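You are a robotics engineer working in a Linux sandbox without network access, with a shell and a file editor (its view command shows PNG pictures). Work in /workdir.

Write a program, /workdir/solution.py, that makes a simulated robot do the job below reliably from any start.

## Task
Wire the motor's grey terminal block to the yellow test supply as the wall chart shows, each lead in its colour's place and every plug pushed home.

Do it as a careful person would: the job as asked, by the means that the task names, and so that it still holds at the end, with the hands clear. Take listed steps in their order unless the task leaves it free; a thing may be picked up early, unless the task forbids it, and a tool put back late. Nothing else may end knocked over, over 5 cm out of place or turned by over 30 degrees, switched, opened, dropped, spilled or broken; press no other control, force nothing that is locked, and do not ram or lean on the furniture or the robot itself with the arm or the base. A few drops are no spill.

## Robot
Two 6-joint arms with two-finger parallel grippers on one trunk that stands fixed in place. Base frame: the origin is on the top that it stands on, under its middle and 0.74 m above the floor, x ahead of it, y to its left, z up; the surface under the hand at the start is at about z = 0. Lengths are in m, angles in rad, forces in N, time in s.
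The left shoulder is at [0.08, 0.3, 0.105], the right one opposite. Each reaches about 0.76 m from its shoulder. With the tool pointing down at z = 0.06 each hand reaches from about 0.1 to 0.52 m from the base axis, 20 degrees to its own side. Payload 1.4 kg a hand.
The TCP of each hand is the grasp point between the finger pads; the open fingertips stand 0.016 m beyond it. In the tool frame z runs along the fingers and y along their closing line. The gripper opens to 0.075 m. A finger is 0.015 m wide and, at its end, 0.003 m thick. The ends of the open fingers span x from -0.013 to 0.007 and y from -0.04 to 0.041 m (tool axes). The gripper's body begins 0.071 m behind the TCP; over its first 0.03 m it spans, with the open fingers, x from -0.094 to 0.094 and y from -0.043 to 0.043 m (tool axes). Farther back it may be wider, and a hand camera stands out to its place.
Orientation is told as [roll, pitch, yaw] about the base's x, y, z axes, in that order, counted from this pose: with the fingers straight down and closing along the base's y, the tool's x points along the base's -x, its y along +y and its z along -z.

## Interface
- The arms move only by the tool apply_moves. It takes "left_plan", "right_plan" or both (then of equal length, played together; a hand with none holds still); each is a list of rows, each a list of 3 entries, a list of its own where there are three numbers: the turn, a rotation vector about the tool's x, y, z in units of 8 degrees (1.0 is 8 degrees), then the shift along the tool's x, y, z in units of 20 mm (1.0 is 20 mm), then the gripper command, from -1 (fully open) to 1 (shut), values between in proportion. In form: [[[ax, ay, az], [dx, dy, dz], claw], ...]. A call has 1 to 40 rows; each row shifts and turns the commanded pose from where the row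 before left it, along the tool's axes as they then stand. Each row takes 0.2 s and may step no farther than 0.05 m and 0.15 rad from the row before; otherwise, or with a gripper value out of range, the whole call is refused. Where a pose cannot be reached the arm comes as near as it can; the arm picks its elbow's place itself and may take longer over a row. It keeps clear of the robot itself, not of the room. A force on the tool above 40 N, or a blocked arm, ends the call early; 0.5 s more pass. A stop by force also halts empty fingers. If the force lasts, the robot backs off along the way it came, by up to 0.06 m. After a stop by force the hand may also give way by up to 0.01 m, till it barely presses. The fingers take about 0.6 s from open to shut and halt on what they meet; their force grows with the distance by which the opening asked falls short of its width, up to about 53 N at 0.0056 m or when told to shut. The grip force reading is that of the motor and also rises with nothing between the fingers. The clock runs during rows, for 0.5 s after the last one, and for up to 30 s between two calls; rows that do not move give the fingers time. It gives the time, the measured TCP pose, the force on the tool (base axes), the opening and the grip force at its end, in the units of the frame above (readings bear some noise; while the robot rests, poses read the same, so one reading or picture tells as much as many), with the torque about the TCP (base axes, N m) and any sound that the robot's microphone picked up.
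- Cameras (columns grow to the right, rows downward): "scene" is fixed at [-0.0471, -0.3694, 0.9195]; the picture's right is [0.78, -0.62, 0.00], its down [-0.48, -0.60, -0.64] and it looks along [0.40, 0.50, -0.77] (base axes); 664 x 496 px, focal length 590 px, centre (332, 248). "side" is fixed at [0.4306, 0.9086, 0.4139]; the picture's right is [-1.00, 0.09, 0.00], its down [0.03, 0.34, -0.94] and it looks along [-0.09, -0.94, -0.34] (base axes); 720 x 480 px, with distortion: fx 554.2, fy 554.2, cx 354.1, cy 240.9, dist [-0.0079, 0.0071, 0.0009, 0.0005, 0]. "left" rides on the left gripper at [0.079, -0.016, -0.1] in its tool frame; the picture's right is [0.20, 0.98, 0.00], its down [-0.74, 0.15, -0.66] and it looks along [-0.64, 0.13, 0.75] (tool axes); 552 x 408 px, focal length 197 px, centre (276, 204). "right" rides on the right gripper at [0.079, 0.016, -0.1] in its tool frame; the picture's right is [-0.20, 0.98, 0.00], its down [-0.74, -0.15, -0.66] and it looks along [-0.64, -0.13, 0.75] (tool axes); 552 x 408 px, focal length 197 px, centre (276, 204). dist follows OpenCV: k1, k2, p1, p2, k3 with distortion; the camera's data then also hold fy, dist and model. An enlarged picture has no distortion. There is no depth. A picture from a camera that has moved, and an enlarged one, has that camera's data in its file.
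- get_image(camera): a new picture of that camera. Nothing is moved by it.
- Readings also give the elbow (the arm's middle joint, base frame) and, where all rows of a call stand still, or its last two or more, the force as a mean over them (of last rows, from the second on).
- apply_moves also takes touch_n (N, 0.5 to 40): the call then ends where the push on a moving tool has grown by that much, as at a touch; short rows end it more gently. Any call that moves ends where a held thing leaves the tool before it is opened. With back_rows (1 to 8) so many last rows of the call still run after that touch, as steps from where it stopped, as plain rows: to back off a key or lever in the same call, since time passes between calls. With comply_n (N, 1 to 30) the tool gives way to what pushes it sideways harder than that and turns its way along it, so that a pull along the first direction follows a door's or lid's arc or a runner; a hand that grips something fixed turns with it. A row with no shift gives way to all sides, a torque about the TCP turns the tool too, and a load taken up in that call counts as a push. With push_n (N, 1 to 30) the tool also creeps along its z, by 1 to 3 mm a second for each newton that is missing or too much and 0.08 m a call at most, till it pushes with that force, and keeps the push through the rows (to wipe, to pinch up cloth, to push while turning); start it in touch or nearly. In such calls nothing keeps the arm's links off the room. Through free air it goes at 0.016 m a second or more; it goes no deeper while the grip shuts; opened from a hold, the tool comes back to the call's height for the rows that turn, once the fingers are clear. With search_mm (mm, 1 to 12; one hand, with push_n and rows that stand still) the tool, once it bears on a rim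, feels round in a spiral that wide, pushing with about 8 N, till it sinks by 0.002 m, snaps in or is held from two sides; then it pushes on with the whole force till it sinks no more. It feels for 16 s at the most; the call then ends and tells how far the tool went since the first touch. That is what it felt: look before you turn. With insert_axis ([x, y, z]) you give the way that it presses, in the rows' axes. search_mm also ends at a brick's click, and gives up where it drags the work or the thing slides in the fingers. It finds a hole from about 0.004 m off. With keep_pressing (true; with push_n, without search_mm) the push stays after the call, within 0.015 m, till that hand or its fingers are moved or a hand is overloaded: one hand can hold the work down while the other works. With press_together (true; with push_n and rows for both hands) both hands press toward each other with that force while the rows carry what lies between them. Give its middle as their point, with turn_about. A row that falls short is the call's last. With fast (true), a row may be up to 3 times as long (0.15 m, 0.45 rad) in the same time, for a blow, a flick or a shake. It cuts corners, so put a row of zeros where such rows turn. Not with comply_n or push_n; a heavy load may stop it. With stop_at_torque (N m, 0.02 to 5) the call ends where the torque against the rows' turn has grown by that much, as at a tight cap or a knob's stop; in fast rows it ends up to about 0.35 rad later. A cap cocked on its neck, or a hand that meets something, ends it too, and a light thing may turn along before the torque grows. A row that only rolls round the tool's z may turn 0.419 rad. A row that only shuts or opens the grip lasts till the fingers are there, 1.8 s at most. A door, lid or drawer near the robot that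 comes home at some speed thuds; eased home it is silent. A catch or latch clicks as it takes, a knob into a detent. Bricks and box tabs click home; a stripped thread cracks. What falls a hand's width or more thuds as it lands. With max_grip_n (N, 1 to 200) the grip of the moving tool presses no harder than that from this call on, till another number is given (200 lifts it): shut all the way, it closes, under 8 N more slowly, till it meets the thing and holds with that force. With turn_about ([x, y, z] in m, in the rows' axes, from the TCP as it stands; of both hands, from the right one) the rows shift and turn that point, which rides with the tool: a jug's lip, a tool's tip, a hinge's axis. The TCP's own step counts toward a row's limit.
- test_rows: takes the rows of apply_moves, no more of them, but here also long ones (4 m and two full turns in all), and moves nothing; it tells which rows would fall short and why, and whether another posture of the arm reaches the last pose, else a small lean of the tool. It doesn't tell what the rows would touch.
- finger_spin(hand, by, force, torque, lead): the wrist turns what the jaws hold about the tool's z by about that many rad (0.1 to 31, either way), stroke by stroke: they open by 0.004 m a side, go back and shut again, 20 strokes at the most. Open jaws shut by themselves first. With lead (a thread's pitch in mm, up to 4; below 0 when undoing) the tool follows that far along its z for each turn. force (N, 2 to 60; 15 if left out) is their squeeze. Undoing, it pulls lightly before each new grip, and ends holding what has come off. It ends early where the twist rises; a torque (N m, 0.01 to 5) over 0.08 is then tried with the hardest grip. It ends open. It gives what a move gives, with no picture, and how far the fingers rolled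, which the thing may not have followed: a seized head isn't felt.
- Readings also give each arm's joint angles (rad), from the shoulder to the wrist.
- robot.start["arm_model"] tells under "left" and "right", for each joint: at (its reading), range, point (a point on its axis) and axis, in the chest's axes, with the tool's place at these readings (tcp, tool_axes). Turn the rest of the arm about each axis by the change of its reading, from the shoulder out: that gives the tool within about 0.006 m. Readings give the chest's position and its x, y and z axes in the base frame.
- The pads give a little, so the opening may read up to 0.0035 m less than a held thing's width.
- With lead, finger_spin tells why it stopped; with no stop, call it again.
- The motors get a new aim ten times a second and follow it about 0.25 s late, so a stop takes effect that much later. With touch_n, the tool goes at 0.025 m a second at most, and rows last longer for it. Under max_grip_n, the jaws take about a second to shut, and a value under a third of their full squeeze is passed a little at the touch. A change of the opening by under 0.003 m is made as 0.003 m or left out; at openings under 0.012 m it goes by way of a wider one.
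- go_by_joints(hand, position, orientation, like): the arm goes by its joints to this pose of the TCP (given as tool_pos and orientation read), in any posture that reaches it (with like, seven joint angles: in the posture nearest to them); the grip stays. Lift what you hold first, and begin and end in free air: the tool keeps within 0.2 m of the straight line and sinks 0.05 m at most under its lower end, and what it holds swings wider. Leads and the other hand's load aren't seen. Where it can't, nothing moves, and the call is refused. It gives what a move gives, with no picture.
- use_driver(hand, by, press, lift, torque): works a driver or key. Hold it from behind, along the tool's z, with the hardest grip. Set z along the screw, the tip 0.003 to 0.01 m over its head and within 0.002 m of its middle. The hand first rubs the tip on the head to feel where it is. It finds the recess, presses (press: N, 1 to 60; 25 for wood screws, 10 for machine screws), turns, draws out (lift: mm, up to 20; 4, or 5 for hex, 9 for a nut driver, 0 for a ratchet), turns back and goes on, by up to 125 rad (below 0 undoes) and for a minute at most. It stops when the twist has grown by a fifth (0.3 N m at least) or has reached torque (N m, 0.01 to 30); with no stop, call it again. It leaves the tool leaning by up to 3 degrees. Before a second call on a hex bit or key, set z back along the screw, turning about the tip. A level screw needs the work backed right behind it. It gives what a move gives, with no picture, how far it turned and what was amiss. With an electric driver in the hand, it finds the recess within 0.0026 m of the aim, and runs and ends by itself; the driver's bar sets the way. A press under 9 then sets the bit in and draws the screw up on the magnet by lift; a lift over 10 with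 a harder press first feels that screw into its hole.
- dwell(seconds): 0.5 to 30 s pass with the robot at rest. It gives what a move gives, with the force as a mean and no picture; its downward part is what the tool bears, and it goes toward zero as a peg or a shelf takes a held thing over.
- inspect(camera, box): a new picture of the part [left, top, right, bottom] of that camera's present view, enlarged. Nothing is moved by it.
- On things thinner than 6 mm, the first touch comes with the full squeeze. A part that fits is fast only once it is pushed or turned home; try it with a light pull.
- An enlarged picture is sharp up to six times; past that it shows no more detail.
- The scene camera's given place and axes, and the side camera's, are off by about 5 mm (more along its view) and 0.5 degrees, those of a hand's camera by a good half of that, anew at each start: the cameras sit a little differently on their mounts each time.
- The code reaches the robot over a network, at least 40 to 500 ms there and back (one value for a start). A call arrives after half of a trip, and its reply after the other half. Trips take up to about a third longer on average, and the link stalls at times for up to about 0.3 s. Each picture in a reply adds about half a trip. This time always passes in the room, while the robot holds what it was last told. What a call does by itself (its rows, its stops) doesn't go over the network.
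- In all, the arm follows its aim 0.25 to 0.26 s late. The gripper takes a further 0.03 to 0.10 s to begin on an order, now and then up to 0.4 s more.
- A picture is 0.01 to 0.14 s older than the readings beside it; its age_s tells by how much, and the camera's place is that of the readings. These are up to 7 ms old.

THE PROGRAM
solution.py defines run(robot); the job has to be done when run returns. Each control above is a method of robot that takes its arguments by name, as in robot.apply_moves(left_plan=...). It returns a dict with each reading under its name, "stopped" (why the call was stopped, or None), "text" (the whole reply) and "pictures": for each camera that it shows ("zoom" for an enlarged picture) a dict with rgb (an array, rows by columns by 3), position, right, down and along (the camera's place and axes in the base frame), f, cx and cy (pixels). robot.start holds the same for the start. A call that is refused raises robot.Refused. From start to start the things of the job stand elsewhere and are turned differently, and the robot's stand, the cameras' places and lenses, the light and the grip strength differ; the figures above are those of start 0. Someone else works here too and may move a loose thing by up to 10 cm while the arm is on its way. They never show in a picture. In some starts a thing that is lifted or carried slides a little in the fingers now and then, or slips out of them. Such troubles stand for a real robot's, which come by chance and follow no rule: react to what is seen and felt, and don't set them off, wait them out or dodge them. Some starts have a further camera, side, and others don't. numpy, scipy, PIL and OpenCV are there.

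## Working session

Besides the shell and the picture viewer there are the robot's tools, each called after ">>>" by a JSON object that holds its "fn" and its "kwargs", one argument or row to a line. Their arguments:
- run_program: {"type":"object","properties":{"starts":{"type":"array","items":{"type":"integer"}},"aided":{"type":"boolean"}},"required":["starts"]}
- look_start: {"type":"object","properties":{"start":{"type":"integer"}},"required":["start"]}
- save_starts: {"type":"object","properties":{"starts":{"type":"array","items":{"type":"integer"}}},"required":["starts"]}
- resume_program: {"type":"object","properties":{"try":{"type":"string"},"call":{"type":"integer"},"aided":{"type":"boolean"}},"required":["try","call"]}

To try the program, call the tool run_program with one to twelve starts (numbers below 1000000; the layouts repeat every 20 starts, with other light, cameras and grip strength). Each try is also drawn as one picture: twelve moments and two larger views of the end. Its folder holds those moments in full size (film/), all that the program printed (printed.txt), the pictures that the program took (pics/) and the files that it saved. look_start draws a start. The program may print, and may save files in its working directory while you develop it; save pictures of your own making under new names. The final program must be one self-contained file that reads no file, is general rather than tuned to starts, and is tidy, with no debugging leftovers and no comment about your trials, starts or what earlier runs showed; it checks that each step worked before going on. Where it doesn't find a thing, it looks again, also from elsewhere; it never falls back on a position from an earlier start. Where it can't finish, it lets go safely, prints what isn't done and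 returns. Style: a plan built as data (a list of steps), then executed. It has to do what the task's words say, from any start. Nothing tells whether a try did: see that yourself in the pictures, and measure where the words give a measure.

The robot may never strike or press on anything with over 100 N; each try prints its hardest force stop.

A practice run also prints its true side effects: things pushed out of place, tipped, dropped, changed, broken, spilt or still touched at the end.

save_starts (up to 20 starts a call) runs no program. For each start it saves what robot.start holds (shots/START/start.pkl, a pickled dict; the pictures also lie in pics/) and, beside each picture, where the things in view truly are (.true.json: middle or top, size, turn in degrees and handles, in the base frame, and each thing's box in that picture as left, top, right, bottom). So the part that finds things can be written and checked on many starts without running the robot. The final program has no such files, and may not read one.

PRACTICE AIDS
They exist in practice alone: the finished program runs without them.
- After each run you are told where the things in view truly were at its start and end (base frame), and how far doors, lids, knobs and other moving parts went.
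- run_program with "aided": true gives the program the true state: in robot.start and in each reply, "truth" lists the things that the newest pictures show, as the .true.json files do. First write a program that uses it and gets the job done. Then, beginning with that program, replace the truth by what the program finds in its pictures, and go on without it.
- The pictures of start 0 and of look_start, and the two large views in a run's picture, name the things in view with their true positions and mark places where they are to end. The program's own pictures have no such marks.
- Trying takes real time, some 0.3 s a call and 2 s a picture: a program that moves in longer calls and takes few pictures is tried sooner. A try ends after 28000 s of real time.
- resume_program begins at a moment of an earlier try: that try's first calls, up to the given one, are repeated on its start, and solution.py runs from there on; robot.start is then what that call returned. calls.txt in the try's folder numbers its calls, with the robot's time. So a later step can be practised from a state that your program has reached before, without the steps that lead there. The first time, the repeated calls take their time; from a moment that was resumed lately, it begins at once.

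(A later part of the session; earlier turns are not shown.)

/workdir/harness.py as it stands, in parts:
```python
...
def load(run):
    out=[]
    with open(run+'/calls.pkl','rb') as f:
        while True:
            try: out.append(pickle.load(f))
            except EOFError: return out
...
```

>>> {"fn": "run_program", "kwargs": {
  "starts": [25,21]
}}

```text
start 25: the program ran to its end; ended at 1240 s after 875 calls; force stops 0; side effects: none; picture: runs/018_start25/film.png
truly, at the start (base frame, m): black lead middle [0.177, 0.062, 0.02]; black plug middle [0.173, 0.186, 0.007], turned -134.0 degrees; black plug middle [0.231, -0.027, 0.008], turned -17.0 degrees; green lead middle [0.259, 0.239, 0.006]; green plug middle [0.147, 0.323, 0.007], turned 6.0 degrees; green plug middle [0.421, 0.272, 0.007], turned 173.0 degrees; brown lead middle [0.209, -0.001, 0.017]; brown plug middle [0.104, 0.152, 0.007], turned -87.0 degrees; brown plug middle [0.187, -0.105, 0.007], turned -21.0 degrees; blue lead middle [0.219, 0.26, 0.003]; blue plug middle [0.123, 0.434, 0.006], turned -128.0 degrees; blue plug middle [0.357, 0.107, 0.007], turned -161.0 degrees; valve diaphragm middle [0.35, -0.175, 0.007], turned 90.0 degrees; inlet filter middle [0.415, -0.15, 0.014], turned -90.0 degrees; valve leaflet middle [0.594, -0.335, 0.133], turned -90.0 degrees; valve diaphragm middle [0.29, -0.175, 0.007], turned 90.0 degrees
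truly, at the end (base frame, m): black lead middle [0.281, 0.09, 0.018]; black plug middle [0.287, 0.054, 0.01], turned -149.0 degrees; black plug middle [0.411, 0.174, 0.047], turned 154.0 degrees; green lead middle [0.261, 0.246, 0.005]; green plug middle [0.146, 0.323, 0.007], turned 8.0 degrees; green plug middle [0.426, 0.276, 0.007], turned 162.0 degrees; brown lead middle [0.297, 0.046, 0.009]; brown plug middle [0.153, 0.028, 0.009], turned -13.0 degrees; brown plug middle [0.28, -0.036, 0.006], turned 10.0 degrees; blue lead middle [0.35, 0.24, 0.03]; blue plug middle [0.411, 0.376, 0.062], turned 165.0 degrees; blue plug middle [0.41, 0.087, 0.047], turned -165.0 degrees; valve diaphragm middle [0.23, -0.175, 0.007], turned 90.0 degrees; valve diaphragm middle [0.29, -0.175, 0.007], turned 90.0 degrees; valve diaphragm middle [0.35, -0.175, 0.007], turned 90.0 degrees; valve plunger middle [0.253, -0.11, 0.019], turned 90.0 degrees

start 21: the program ran to its end; ended at 1026 s after 706 calls; force stops 0; side effects: green lead a is still touched; picture: runs/018_start21/film.png
truly, at the start (base frame, m): black lead middle [0.232, 0.179, 0.006]; black plug middle [0.174, 0.316, 0.007], turned -43.0 degrees; black plug middle [0.173, 0.21, 0.007], turned -87.0 degrees; green lead middle [0.261, 0.178, 0.008]; green plug middle [0.233, 0.381, 0.007], turned -46.0 degrees; green plug middle [0.237, -0.008, 0.006], turned -13.0 degrees; brown lead middle [0.123, -0.04, 0.005]; brown plug middle [0.056, 0.163, 0.006], turned -88.0 degrees; brown plug middle [0.195, -0.179, 0.008], turned -81.0 degrees; blue lead middle [0.273, -0.057, 0.008]; blue plug middle [0.152, -0.03, 0.006], turned 135.0 degrees; blue plug middle [0.401, -0.195, 0.007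], turned 179.0 degrees; inlet filter middle [0.415, -0.25, 0.014], turned -90.0 degrees; valve diaphragm middle [0.35, -0.275, 0.007], turned 90.0 degrees; valve plunger middle [0.337, -0.21, 0.019], turned 90.0 degrees; valve diaphragm middle [0.29, -0.275, 0.007], turned 90.0 degrees
truly, at the end (base frame, m): black lead middle [0.229, 0.176, 0.006]; black plug middle [0.175, 0.316, 0.007], turned -46.0 degrees; black plug middle [0.173, 0.21, 0.007], turned -87.0 degrees; green lead middle [0.376, 0.076, 0.037]; green plug middle [0.421, -0.058, 0.071], turned 165.0 degrees; green plug middle [0.411, 0.236, 0.062], turned 145.0 degrees; brown lead middle [0.123, -0.04, 0.005]; brown plug middle [0.056, 0.163, 0.006], turned -88.0 degrees; brown plug middle [0.195, -0.179, 0.008], turned -81.0 degrees; blue lead middle [0.342, 0.116, 0.009]; blue plug middle [0.316, 0.313, 0.024], turned -152.0 degrees; blue plug middle [0.363, -0.097, 0.007], turned 116.0 degrees; valve plunger middle [0.337, -0.21, 0.019], turned 90.0 degrees; inlet filter middle [0.415, -0.25, 0.014], turned -90.0 degrees; valve diaphragm middle [0.35, -0.275, 0.007], turned 90.0 degrees; valve diaphragm middle [0.23, -0.275, 0.007], turned 90.0 degrees
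  r = _umath_linalg.det(a, signature=signature)
```

```bash
cd /workdir; grep -E 'TROUBLE|DONE|NO GRASP|> pick|fit_held|close_on|> pivot|!|Error' runs/018_start25/dev.txt | cut -c1-210 | head -90
```

```text
[90 t148 p46] > pick (brown Find(Plug([ 83. 161.   6.] ax[ 1.    0.07 -0.  ] boss[ 0.1 -1.   0. ]) Grasp(c0.34 o0.026 t90)))
[91 t149 p46]  TROUBLE in pick there is no free way
[91 t149 p46] TROUBLE there is no free way
[136 t221 p70] > pick (brown Find(Plug([ 83. 160.   6.] ax[ 1.    0.08 -0.  ] boss[ 0.1 -1.   0. ]) Grasp(c0.34 o0.026 t90)))
[147 t240 p71]  close_on ([-1.7712 -0.4127  2.5908  0.9635  0.     -1.2835] 20) -> 0.0122 
[148 t242 p71]  > pivot (0.2793)
[148 t242 p71]   TROUBLE in pivot there is no free way
[148 t242 p71] TROUBLE there is no free way
[190 t310 p93] > pick (blue Find(Plug([104. 450.   6.] ax[ 0.8 -0.6 -0. ] boss[-0.6 -0.8  0. ]) Grasp(c0.34 o0.026 t90)))
[205 t332 p94]  close_on ([ 1.5668 -0.2537  2.4908  0.9046  0.      0.9405] 20) -> 0.0118 
[206 t334 p94]  > pivot (0.2793)
[223 t358 p95]  fit_held ((V94) (.)) -> (Held(a0.3 rear[-2.2  0.5  7.9] tip[-1.9  0.9 56.9]) 0.8878) 
[223 t358 p95]  > pivot (0.2793)
[240 t381 p96]  fit_held ((V95) (.)) -> (Held(a18.3 rear[-2.9  0.8  7.9] tip[12.5  0.5 54.5]) 0.868) 
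[244 t388 p97]  fit_held ((V96) (.)) -> (Held(a18.8 rear[-3.2  0.8  8.2] tip[12.5  0.5 54.6]) 0.9111) 
[247 t391 p99]  fit_held ((V96 V98) (. .)) -> (Held(a18.7 rear[-3.2  0.8  8.2] tip[12.5  0.5 54.7]) 0.9088) 
[251 t394 p101]  fit_held ((V96 V98 V100) (. . .)) -> (Held(a18.5 rear[-2.9  0.8  7.9] tip[12.6  0.5 54.4]) 0.8855) 
[283 t428 p108]   ! apply_moves ['heard: snap']
[294 t444 p108]  TROUBLE in insert the plug does not snap home
[294 t444 p108] TROUBLE the plug does not snap home
[332 t503 p129] > pick (blue Find(Plug([321. 140.   6.] ax[ 0.46 -0.89 -0.  ] boss[-0.9 -0.5  0. ]) Grasp(c0.60 o0.026 t-82)))
[344 t522 p130]  close_on ([-0.5606  0.2109  2.0174  0.7977 -0.0616 -0.4879] 20) -> 0.0118 
[345 t523 p130]  > pivot (0.2793)
[362 t548 p131]  fit_held ((V130) (.)) -> (Held(a10.1 rear[-2.   0.3  8.3] tip[ 6.6  1.6 56.5]) 0.8355) 
[366 t558 p132]  fit_held ((V131) (.)) -> (Held(a17.1 rear[-3.3  0.7  5.7] tip[11.1  0.3 52.5]) 0.9043) 
[371 t565 p134]  fit_held ((V131 V133) (. .)) -> (Held(a17.1 rear[-3.3  0.7  5.6] tip[11.1  0.3 52.5]) 0.9056) 
[382 t576 p136]  fit_held ((V131 V133 V135) (. . .)) -> (Held(a17.6 rear[-3.5  0.8  5.8] tip[11.3  0.3 52.5]) 0.9057) 
[445 t639 p146]   ! apply_moves ['heard: snap']
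[456 t656 p146]  TROUBLE in insert the plug does not snap home
[456 t656 p146] TROUBLE the plug does not snap home
[501 t726 p170] > pick (black Find(Plug([216. -29.   6.] ax[ 0.29  0.96 -0.  ] boss[ 0.9 -0.3  0.2]) Grasp(c1.86 o0.026 t90)))
[518 t749 p171]  close_on ([-1.3451  0.4142  1.8008  0.7454  0.2998 -0.5553] 20) -> 0.0118 
[519 t751 p171]  > pivot (0.2793)
[536 t772 p172]  fit_held ((V171) (.)) -> (Held(a87.8 rear[-6.2  0.6 11.5] tip[42.7 -0.1 13.4]) 0.7405) 
[536 t772 p172]  > pivot (0.2793)
[553 t794 p173]  fit_held ((V172) (.)) -> (Held(a87.6 rear[-6.2  0.4 11.6] tip[42.7  0.  13.6]) 0.7361) 
[553 t794 p173]  > pivot (0.2793)
[570 t816 p174]  fit_held ((V173) (.)) -> (Held(a10.7 rear[-1.3  0.3  5.5] tip[ 7.8  0.2 53.6]) 0.956) 
[574 t827 p175]  fit_held ((V174) (.)) -> (Held(a16.9 rear[-4.3  0.5  7.1] tip[10.   0.5 54. ]) 0.4875) 
[577 t830 p177]  fit_held ((V174 V176) (. .)) -> (Held(a17.0 rear[-4.3  0.5  7.2] tip[10.   0.4 54.1]) 0.5945) 
[591 t844 p179]  fit_held ((V174 V176 V178) (. . .)) -> (Held(a16.9 rear[-4.1  0.4  6.8] tip[10.2  0.4 53.7]) 0.6429) 
[627 t879 p184]   ! apply_moves ['heard: snap']
[635 t890 p184] DONE F2
[670 t946 p205] > pick (black Find(Plug([157. 197.   6.] ax[ 0.96 -0.27  0.  ] boss[-0.3 -0.9  0.2]) Grasp(c0.87 o0.026 t-75)))
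[690 t973 p206]  close_on ([-0.866  -0.6052  2.6587  0.8699  0.1459  0.5799] 20) -> 0.0118 
[691 t975 p206]  > pivot (0.2793)
[708 t998 p207]  fit_held ((V206) (.)) -> (Held(a44.8 rear[-10.4  -1.4   1.9] tip[24.1  0.7 36.7]) 0.4545) 
[708 t998 p207]  > pivot (0.2793)
[725 t1019 p208]  fit_held ((V207) (.)) -> (Held(a-34.0 rear[4.9 0.2 7.9] tip[-22.4  -2.   48.5]) 0.535) 
[725 t1019 p208]  > pivot (0.2793)
[742 t1040 p209]  fit_held ((V208) (.)) -> (Held(a76.0 rear[-11.3   1.1   6.5] tip[36.2 -1.  18.4]) 0.4694) 
[742 t1040 p209]  TROUBLE in turn_upright the plug does not turn upright
[742 t1040 p209] TROUBLE the plug does not turn upright
[775 t1087 p227]   ! apply_moves ["left hand out of reach, approached as far as the arm can: row 8 (row 8: the arm would meet the robot's body; short by 0.017 m and 0.122 rad)"]
[789 t1108 p233] > pick (green Find(Plug([130. 320.   6.] ax[-0.15  0.99  0.  ] boss[1.  0.1 0.2]) Grasp(c1.13 o0.026 t75)))
[792 t1118 p233]   ! apply_moves ["left hand out of reach, approached as far as the arm can: row 2 (row 2: the arm would meet the robot's body; short by 0.004 m and 0.0 rad)"]
[793 t1118 p233]  TROUBLE in pick the arm stopped: out of reach
[793 t1118 p233] TROUBLE the arm stopped: out of reach
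[826 t1165 p251]   ! apply_moves ["left hand out of reach, approached as far as the arm can: row 8 (row 8: the arm would meet the robot's body; short by 0.014 m and 0.105 rad)"]
[840 t1187 p257] > pick (green Find(Plug([130. 320.   6.] ax[-0.15  0.99 -0.  ] boss[1.  0.1 0.2]) Grasp(c1.13 o0.026 t75)))
[843 t1196 p257]   ! apply_moves ["left hand out of reach, approached as far as the arm can: row 3 (row 3: the arm would meet the robot's body; short by 0.017 m and 0.0 rad)"]
[844 t1197 p257]  TROUBLE in pick the arm stopped: out of reach
[844 t1197 p257] TROUBLE the arm stopped: out of reach
```

```bash
cd /workdir; python3 fits.py runs/018_start25,runs/018_start21 fit_held
```

```text
(no output)
```

View /workdir/v/a.png

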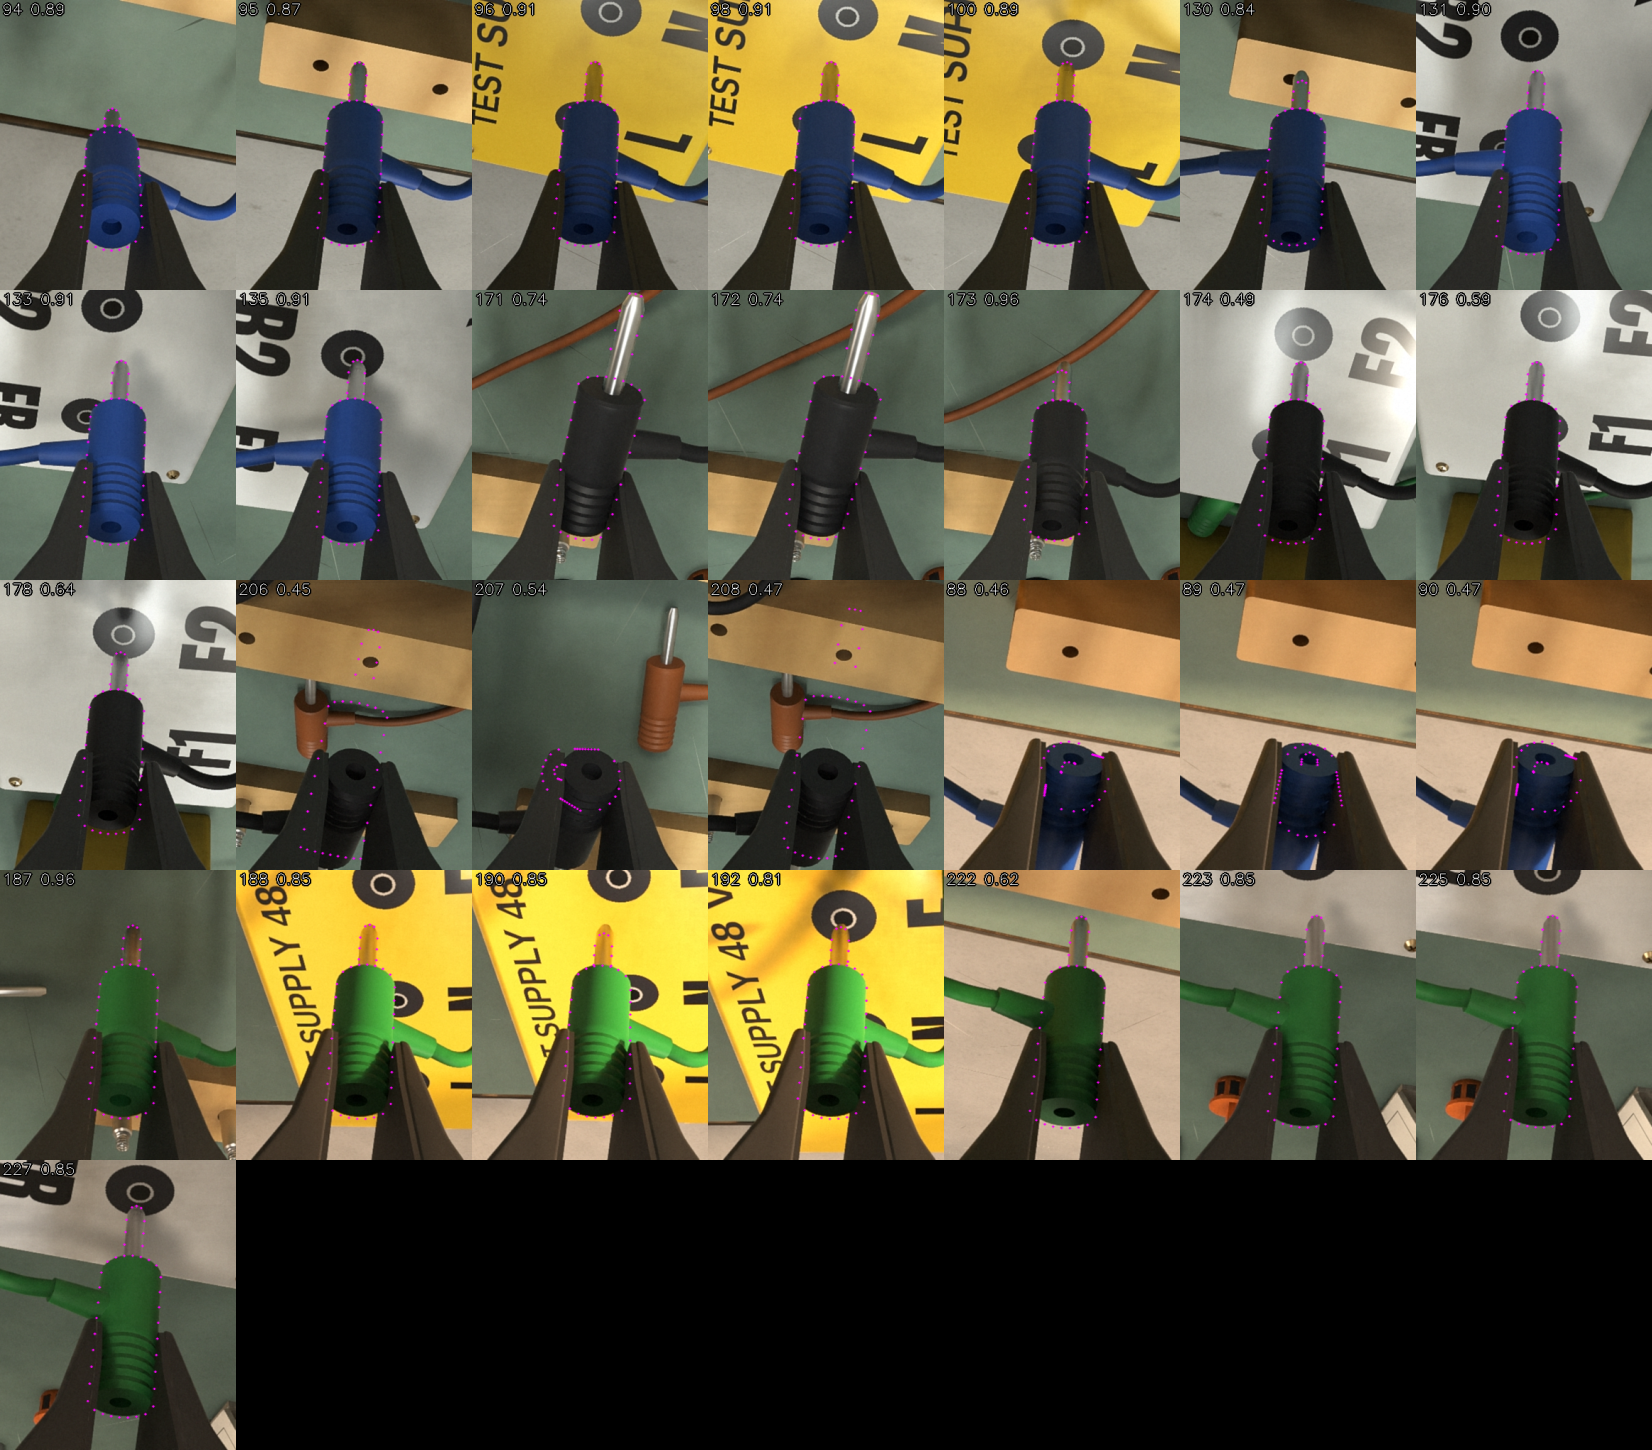

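```bash
cd /workdir; cat > calls.py <<'E'
import sys,harness,numpy as np
c=harness.load(sys.argv[1])
for k in range(int(sys.argv[2]),int(sys.argv[3])+1):
    n,kw,r=c[k]
    if 'left_tool_pos' in r: print(k,n[:5],len(kw.get('left_plan',[])),kw.get('max_grip_n',''),(np.array(r['left_tool_pos'])*1e3).round(1),np.degrees(r['left_orientation']).round(1),'F',np.array(r['left_ft_force']),'w%.4f g%.1f'%(r['left_grip_width'],r['left_gripper_force']))
E
python3 calls.py runs/018_start25 518 569; sed -n '/^\[244 /,/^\[294 /p' runs/018_start25/dev.txt | cut -c1-170
```

```text
518 apply 2 20 [206.2 -51.   19. ] [  20.5   -3.8 -108.8] F [-1.1  1.6  4.9] w0.0118 g19.1
519 apply 5  [177.3 -41.1  85.6] [  19.4   -3.1 -108.9] F [ 1.1  0.8 -1.3] w0.0118 g19.2
520 apply 9  [316.1 -43.6 114.3] [  1.1 -38.4 -91.4] F [-4.5  2.3 -1.4] w0.0118 g18.5
521 apply 5  [320.9 -48.3  61.3] [  2.  -39.1 -92.1] F [ 0.  -0.6  1.8] w0.0118 g19.9
522 apply 2 6 [320.6 -48.8  59.9] [  1.8 -39.3 -92.1] F [ 0.4 -1.   0.9] w0.0118 g8.0
523 apply 2  [320.5 -48.7  59.8] [  1.8 -39.3 -92.1] F [ 0.3 -0.8  0.3] w0.0118 g7.4
524 apply 3  [320.7 -39.4  49.7] [  1.  -38.8 -91.8] F [ 0.7 -2.1  1.2] w0.0118 g8.1
525 apply 4  [320.8 -38.2  65.1] [  1.3 -35.  -92.2] F [-1.6  1.2 -1.9] w0.0122 g7.9
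526 apply 4  [320.3 -25.1  65. ] [  0.5 -25.3 -90.7] F [-2.2  2.3  0. ] w0.0122 g8.2
527 apply 2  [320.2 -22.7  67.4] [ -0.1 -20.2 -90.7] F [-2.9  2.7 -1.9] w0.0122 g7.5
528 apply 2  [320.1 -18.5  68.5] [  0.4 -16.6 -91. ] F [-1.6  2.2 -0.8] w0.0122 g7.9
529 apply 2  [319.6 -14.   68.9] [  0.  -12.5 -90.6] F [-0.6  1.5 -1. ] w0.0122 g8.0
530 apply 2  [319.6 -14.2  68.5] [ -0.2 -12.2 -90.3] F [-1.8  2.2 -0.2] w0.0122 g8.3
531 apply 2  [319.8 -14.3  68.6] [ -0.3 -12.3 -90.3] F [-0.1  1.4 -1.7] w0.0122 g8.2
532 apply 1  [319.8 -14.6  69. ] [ -0.3 -12.4 -90.3] F [ 0.4  0.5 -0.8] w0.0122 g8.4
533 apply 2 200 [320.1 -14.4  69. ] [ -0.3 -12.3 -90.3] F [ 1.  -1.  -0.2] w0.0115 g59.6
534 apply 1  [320.4 -27.7  76.9] [  0.2 -13.  -90.5] F [-2.   4.  -1.7] w0.0115 g60.0
535 apply 2  [318.5 -25.6 109.9] [  0.  -12.8 -90.5] F [-2.6  3.5 -2.9] w0.0115 g60.1
537 apply 5  [318.6 -47.2 108.5] [  0.8 -35.5 -91.5] F [ 1.5 -2.4  0.1] w0.0115 g60.2
538 apply 5  [320.2 -48.8  61.2] [  2.2 -36.9 -92.2] F [ 0.6 -0.1  2.3] w0.0115 g60.0
539 apply 2 6 [319.9 -48.1  59.3] [  2.1 -36.9 -92.2] F [0.1 0.8 0.3] w0.0118 g9.8
540 apply 2  [319.9 -48.   59.2] [  2.1 -36.9 -92.1] F [0.6 1.1 0.8] w0.0118 g9.1
541 apply 3  [321.  -40.8  53.4] [  1.2 -36.7 -91.8] F [-0.1 -1.1  1.2] w0.0118 g9.9
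542 apply 3  [320.8 -38.8  62.9] [  0.4 -33.4 -91.6] F [-0.9  1.5 -0.4] w0.0118 g9.9
543 apply 4  [320.1 -24.5  63.2] [  0.1 -23.9 -90.7] F [-3.1  2.6 -1.5] w0.0118 g10.3
544 apply 2  [320.7 -21.8  66.3] [  0.2 -19.7 -90.8] F [-2.5  2.6 -1.5] w0.0118 g9.9
545 apply 2  [320.  -19.7  68.8] [  0.1 -16.4 -90.9] F [-1.6  1.9 -1.4] w0.0118 g9.9
546 apply 2  [320.1 -14.   68.5] [ -0.4 -12.3 -90.3] F [-1.9  2.1 -0.8] w0.0118 g10.0
547 apply 2  [320.1 -14.1  68.5] [ -0.3 -12.3 -90.3] F [-1.4  1.9 -2.1] w0.0118 g9.7
548 apply 2  [319.8 -14.5  68.7] [ -0.1 -12.1 -90.5] F [ 0.5 -0.5  0.7] w0.0118 g10.0
549 apply 1  [319.6 -14.6  68.9] [ -0.1 -12.1 -90.5] F [ 0.6  0.2 -0.1] w0.0118 g9.8
550 apply 2 200 [319.7 -14.5  68.9] [ -0.1 -12.2 -90.5] F [ 1.2 -0.5  0.4] w0.0115 g59.8
551 apply 1  [319.6 -27.8  75.9] [  0.3 -12.9 -90.7] F [-3.4  3.7 -1.4] w0.0115 g60.3
552 apply 2  [318.9 -26.4 109.7] [  0.3 -12.9 -90.7] F [-1.7  2.2 -1.4] w0.0115 g60.1
554 apply 9  [318.8 -40.9 115.9] [  1.4 -45.4 -92.3] F [ 1.3 -2.8  1. ] w0.0115 g59.5
555 apply 5  [319.8 -41.6  66.4] [  3.1 -46.4 -93.4] F [0.  0.2 0.7] w0.0115 g60.3
556 apply 2 6 [320.4 -41.   66.6] [  2.9 -46.5 -93.2] F [-1.   0.4  0.7] w0.0118 g9.9
557 apply 2  [320.4 -40.9  66.5] [  2.9 -46.5 -93.2] F [-0.2 -0.7  2.1] w0.0118 g10.4
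558 apply 3  [320.5 -32.9  59.8] [  2.  -46.3 -92.7] F [ 0.  -1.3  0.7] w0.0118 g10.0
559 apply 3  [319.8 -32.3  67.1] [  1.5 -40.6 -92.5] F [-2.   1.4 -1.2] w0.0118 g9.9
560 apply 4  [321.  -31.2  71.1] [  0.8 -31.6 -92.2] F [-1.4  0.7 -0.9] w0.0122 g5.7
561 apply 3  [322.1 -17.5  67. ] [  0.7 -22.3 -90.8] F [-0.5  0.8 -0.2] w0.0122 g7.1
562 apply 2  [321.4 -15.6  68.5] [  0.4 -17.1 -90.7] F [ 0.3 -0.1 -0.8] w0.0122 g6.7
563 apply 2  [319.9 -14.   68.2] [  0.1 -12.6 -90.6] F [-0.8  1.2 -1.2] w0.0122 g6.3
564 apply 2  [319.5 -13.1  68.9] [ -0.3 -11.8 -90.4] F [-1.7  1.7 -1.2] w0.0122 g5.8
565 apply 2  [319.5 -13.8  68.7] [ -0.2 -11.8 -90.3] F [ 0.  -0.4  1.2] w0.0122 g6.5
566 apply 1  [319.4 -14.   68.8] [ -0.2 -11.9 -90.3] F [ 0.4 -0.6 -0.9] w0.0122 g6.5
567 apply 2 200 [319.3 -14.1  68.8] [ -0.2 -11.9 -90.3] F [ 0.6 -1.2  0.1] w0.0115 g59.6
568 apply 1  [318.1 -28.5  76.9] [  0.  -12.6 -90.4] F [-3.4  4.5 -2.5] w0.0115 g60.3
569 apply 2  [317.3 -26.9 110.9] [  0.1 -12.6 -90.5] F [-3.4  4.3 -2.6] w0.0115 g60.1
[244 t388 p97]  fit_held ((V96) (.)) -> (Held(a18.8 rear[-3.2  0.8  8.2] tip[12.5  0.5 54.6]) 0.9111) 
[245 t388 p98]  fit_socket (V97 [0.4033 0.3843 0.0549] 0.008) -> ([0.4039 0.3824 0.0549] 0.70066386) 
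[247 t391 p99]  fit_held ((V96 V98) (. .)) -> (Held(a18.7 rear[-3.2  0.8  8.2] tip[12.5  0.5 54.7]) 0.9088) 
[248 t391 p100]  fit_socket (V99 [0.4039 0.3824 0.0549] 0.008) -> ([0.4038 0.3823 0.0549] 0.75804144) 
[249 t393 p100]  trim () -> False at [ 1.5  0.8 19.8]
[250 t394 p100]  nod () -> None at [404.  383.    0.1]
[251 t394 p101]  fit_held ((V96 V98 V100) (. . .)) -> (Held(a18.5 rear[-2.9  0.8  7.9] tip[12.6  0.5 54.4]) 0.8855) 
[252 t394 p102]  fit_socket (V101 [0.4038 0.3823 0.0549] 0.008) -> ([0.404  0.3825 0.0549] 0.79471326) 
[254 t397 p102]  trim () -> True at [1.  0.5 7.5]
[255 t397 p103]  fit_socket (V102 [0.404  0.3825 0.0549] 0.008) -> ([0.4038 0.3835 0.0549] 0.7911456) 
[258 t400 p103]  trim () -> True at [1.4 0.2 7.6]
[259 t400 p104]  fit_socket (V103 [0.4038 0.3835 0.0549] 0.008) -> ([0.404  0.3833 0.0549] 0.780111) 
[260 t402 p104]  trim () -> False at [1.1 0.4 7.6]
[261 t404 p104]  nod () -> None at [403.6 383.4   2.9]
[266 t409 p105]  push ((8 13 16 16)) -> False tip [-0.5 -0.8 -2. ] F [1.7, 0.0, 16.5]
[266 t409 p105]  fit_socket (V104 [0.404  0.3833 0.0549] 0.005) -> ([0.4036 0.3826 0.0549] 0.804414) 
[268 t412 p105]  push ((5 0)) -> False tip [-0.1 -0.3  0.7] F [0.9, 0.3, 1.5]
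[270 t415 p105]  nod () -> None at [404.4 383.5   1.3]
[271 t415 p106]  fit_socket (V105 [0.404  0.3833 0.0549] 0.008) -> ([0.4038 0.384  0.0549] 0.78018445) 
[276 t420 p106]  trim () -> True at [ 0.7 -0.   5.5]
[277 t420 p107]  fit_socket (V106 [0.4038 0.384  0.0549] 0.008) -> ([0.4037 0.3836 0.0549] 0.800211) 
[278 t422 p107]  trim () -> False at [1.  0.3 5.5]
[279 t423 p107]  nod () -> None at [402.1 385.7   0.2]
[283 t428 p108]   ! apply_moves ['heard: snap']
[283 t428 p108]  push ((8 13 16 16)) -> True tip [ -0.7  -1.3 -16.8] F [0.7, 0.8, 13.9]
[289 t436 p108]  push ((20 24 27 30 32)) -> False tip [ -3.8  -1.4 -29.9] F [0.6, 0.6, 33.9]
[294 t444 p108]  push ((15 6 0 -3 0)) -> False tip [ -0.4  -0.7 -19.6] F [-3.1, -0.4, -2.3]
```

```bash
cd /workdir; ls; wc -l src/*
```

```text
__pycache__
an1.py
an2.py
an3.py
calls.py
ds.py
ed.py
fits.py
harness.py
lib.py
mk.sh
mont.py
obs0.pkl
obs1.pkl
obs3.pkl
pics
prog.py
rp.py
runs
shots
solution.py
src
start0
t1.py
t10.py
t11.py
t2.py
t3.py
t4.py
t5.py
t6.py
t7.py
t8.py
t9.py
v
   95 src/a_head.py
  231 src/b_arm.py
  131 src/c_view.py
  241 src/d_plug.py
  119 src/e_bench.py
  284 src/f_job.py
  340 src/g_wirer.py
   48 src/z_data.py
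   25 src/z_dev.py
 1514 total
```

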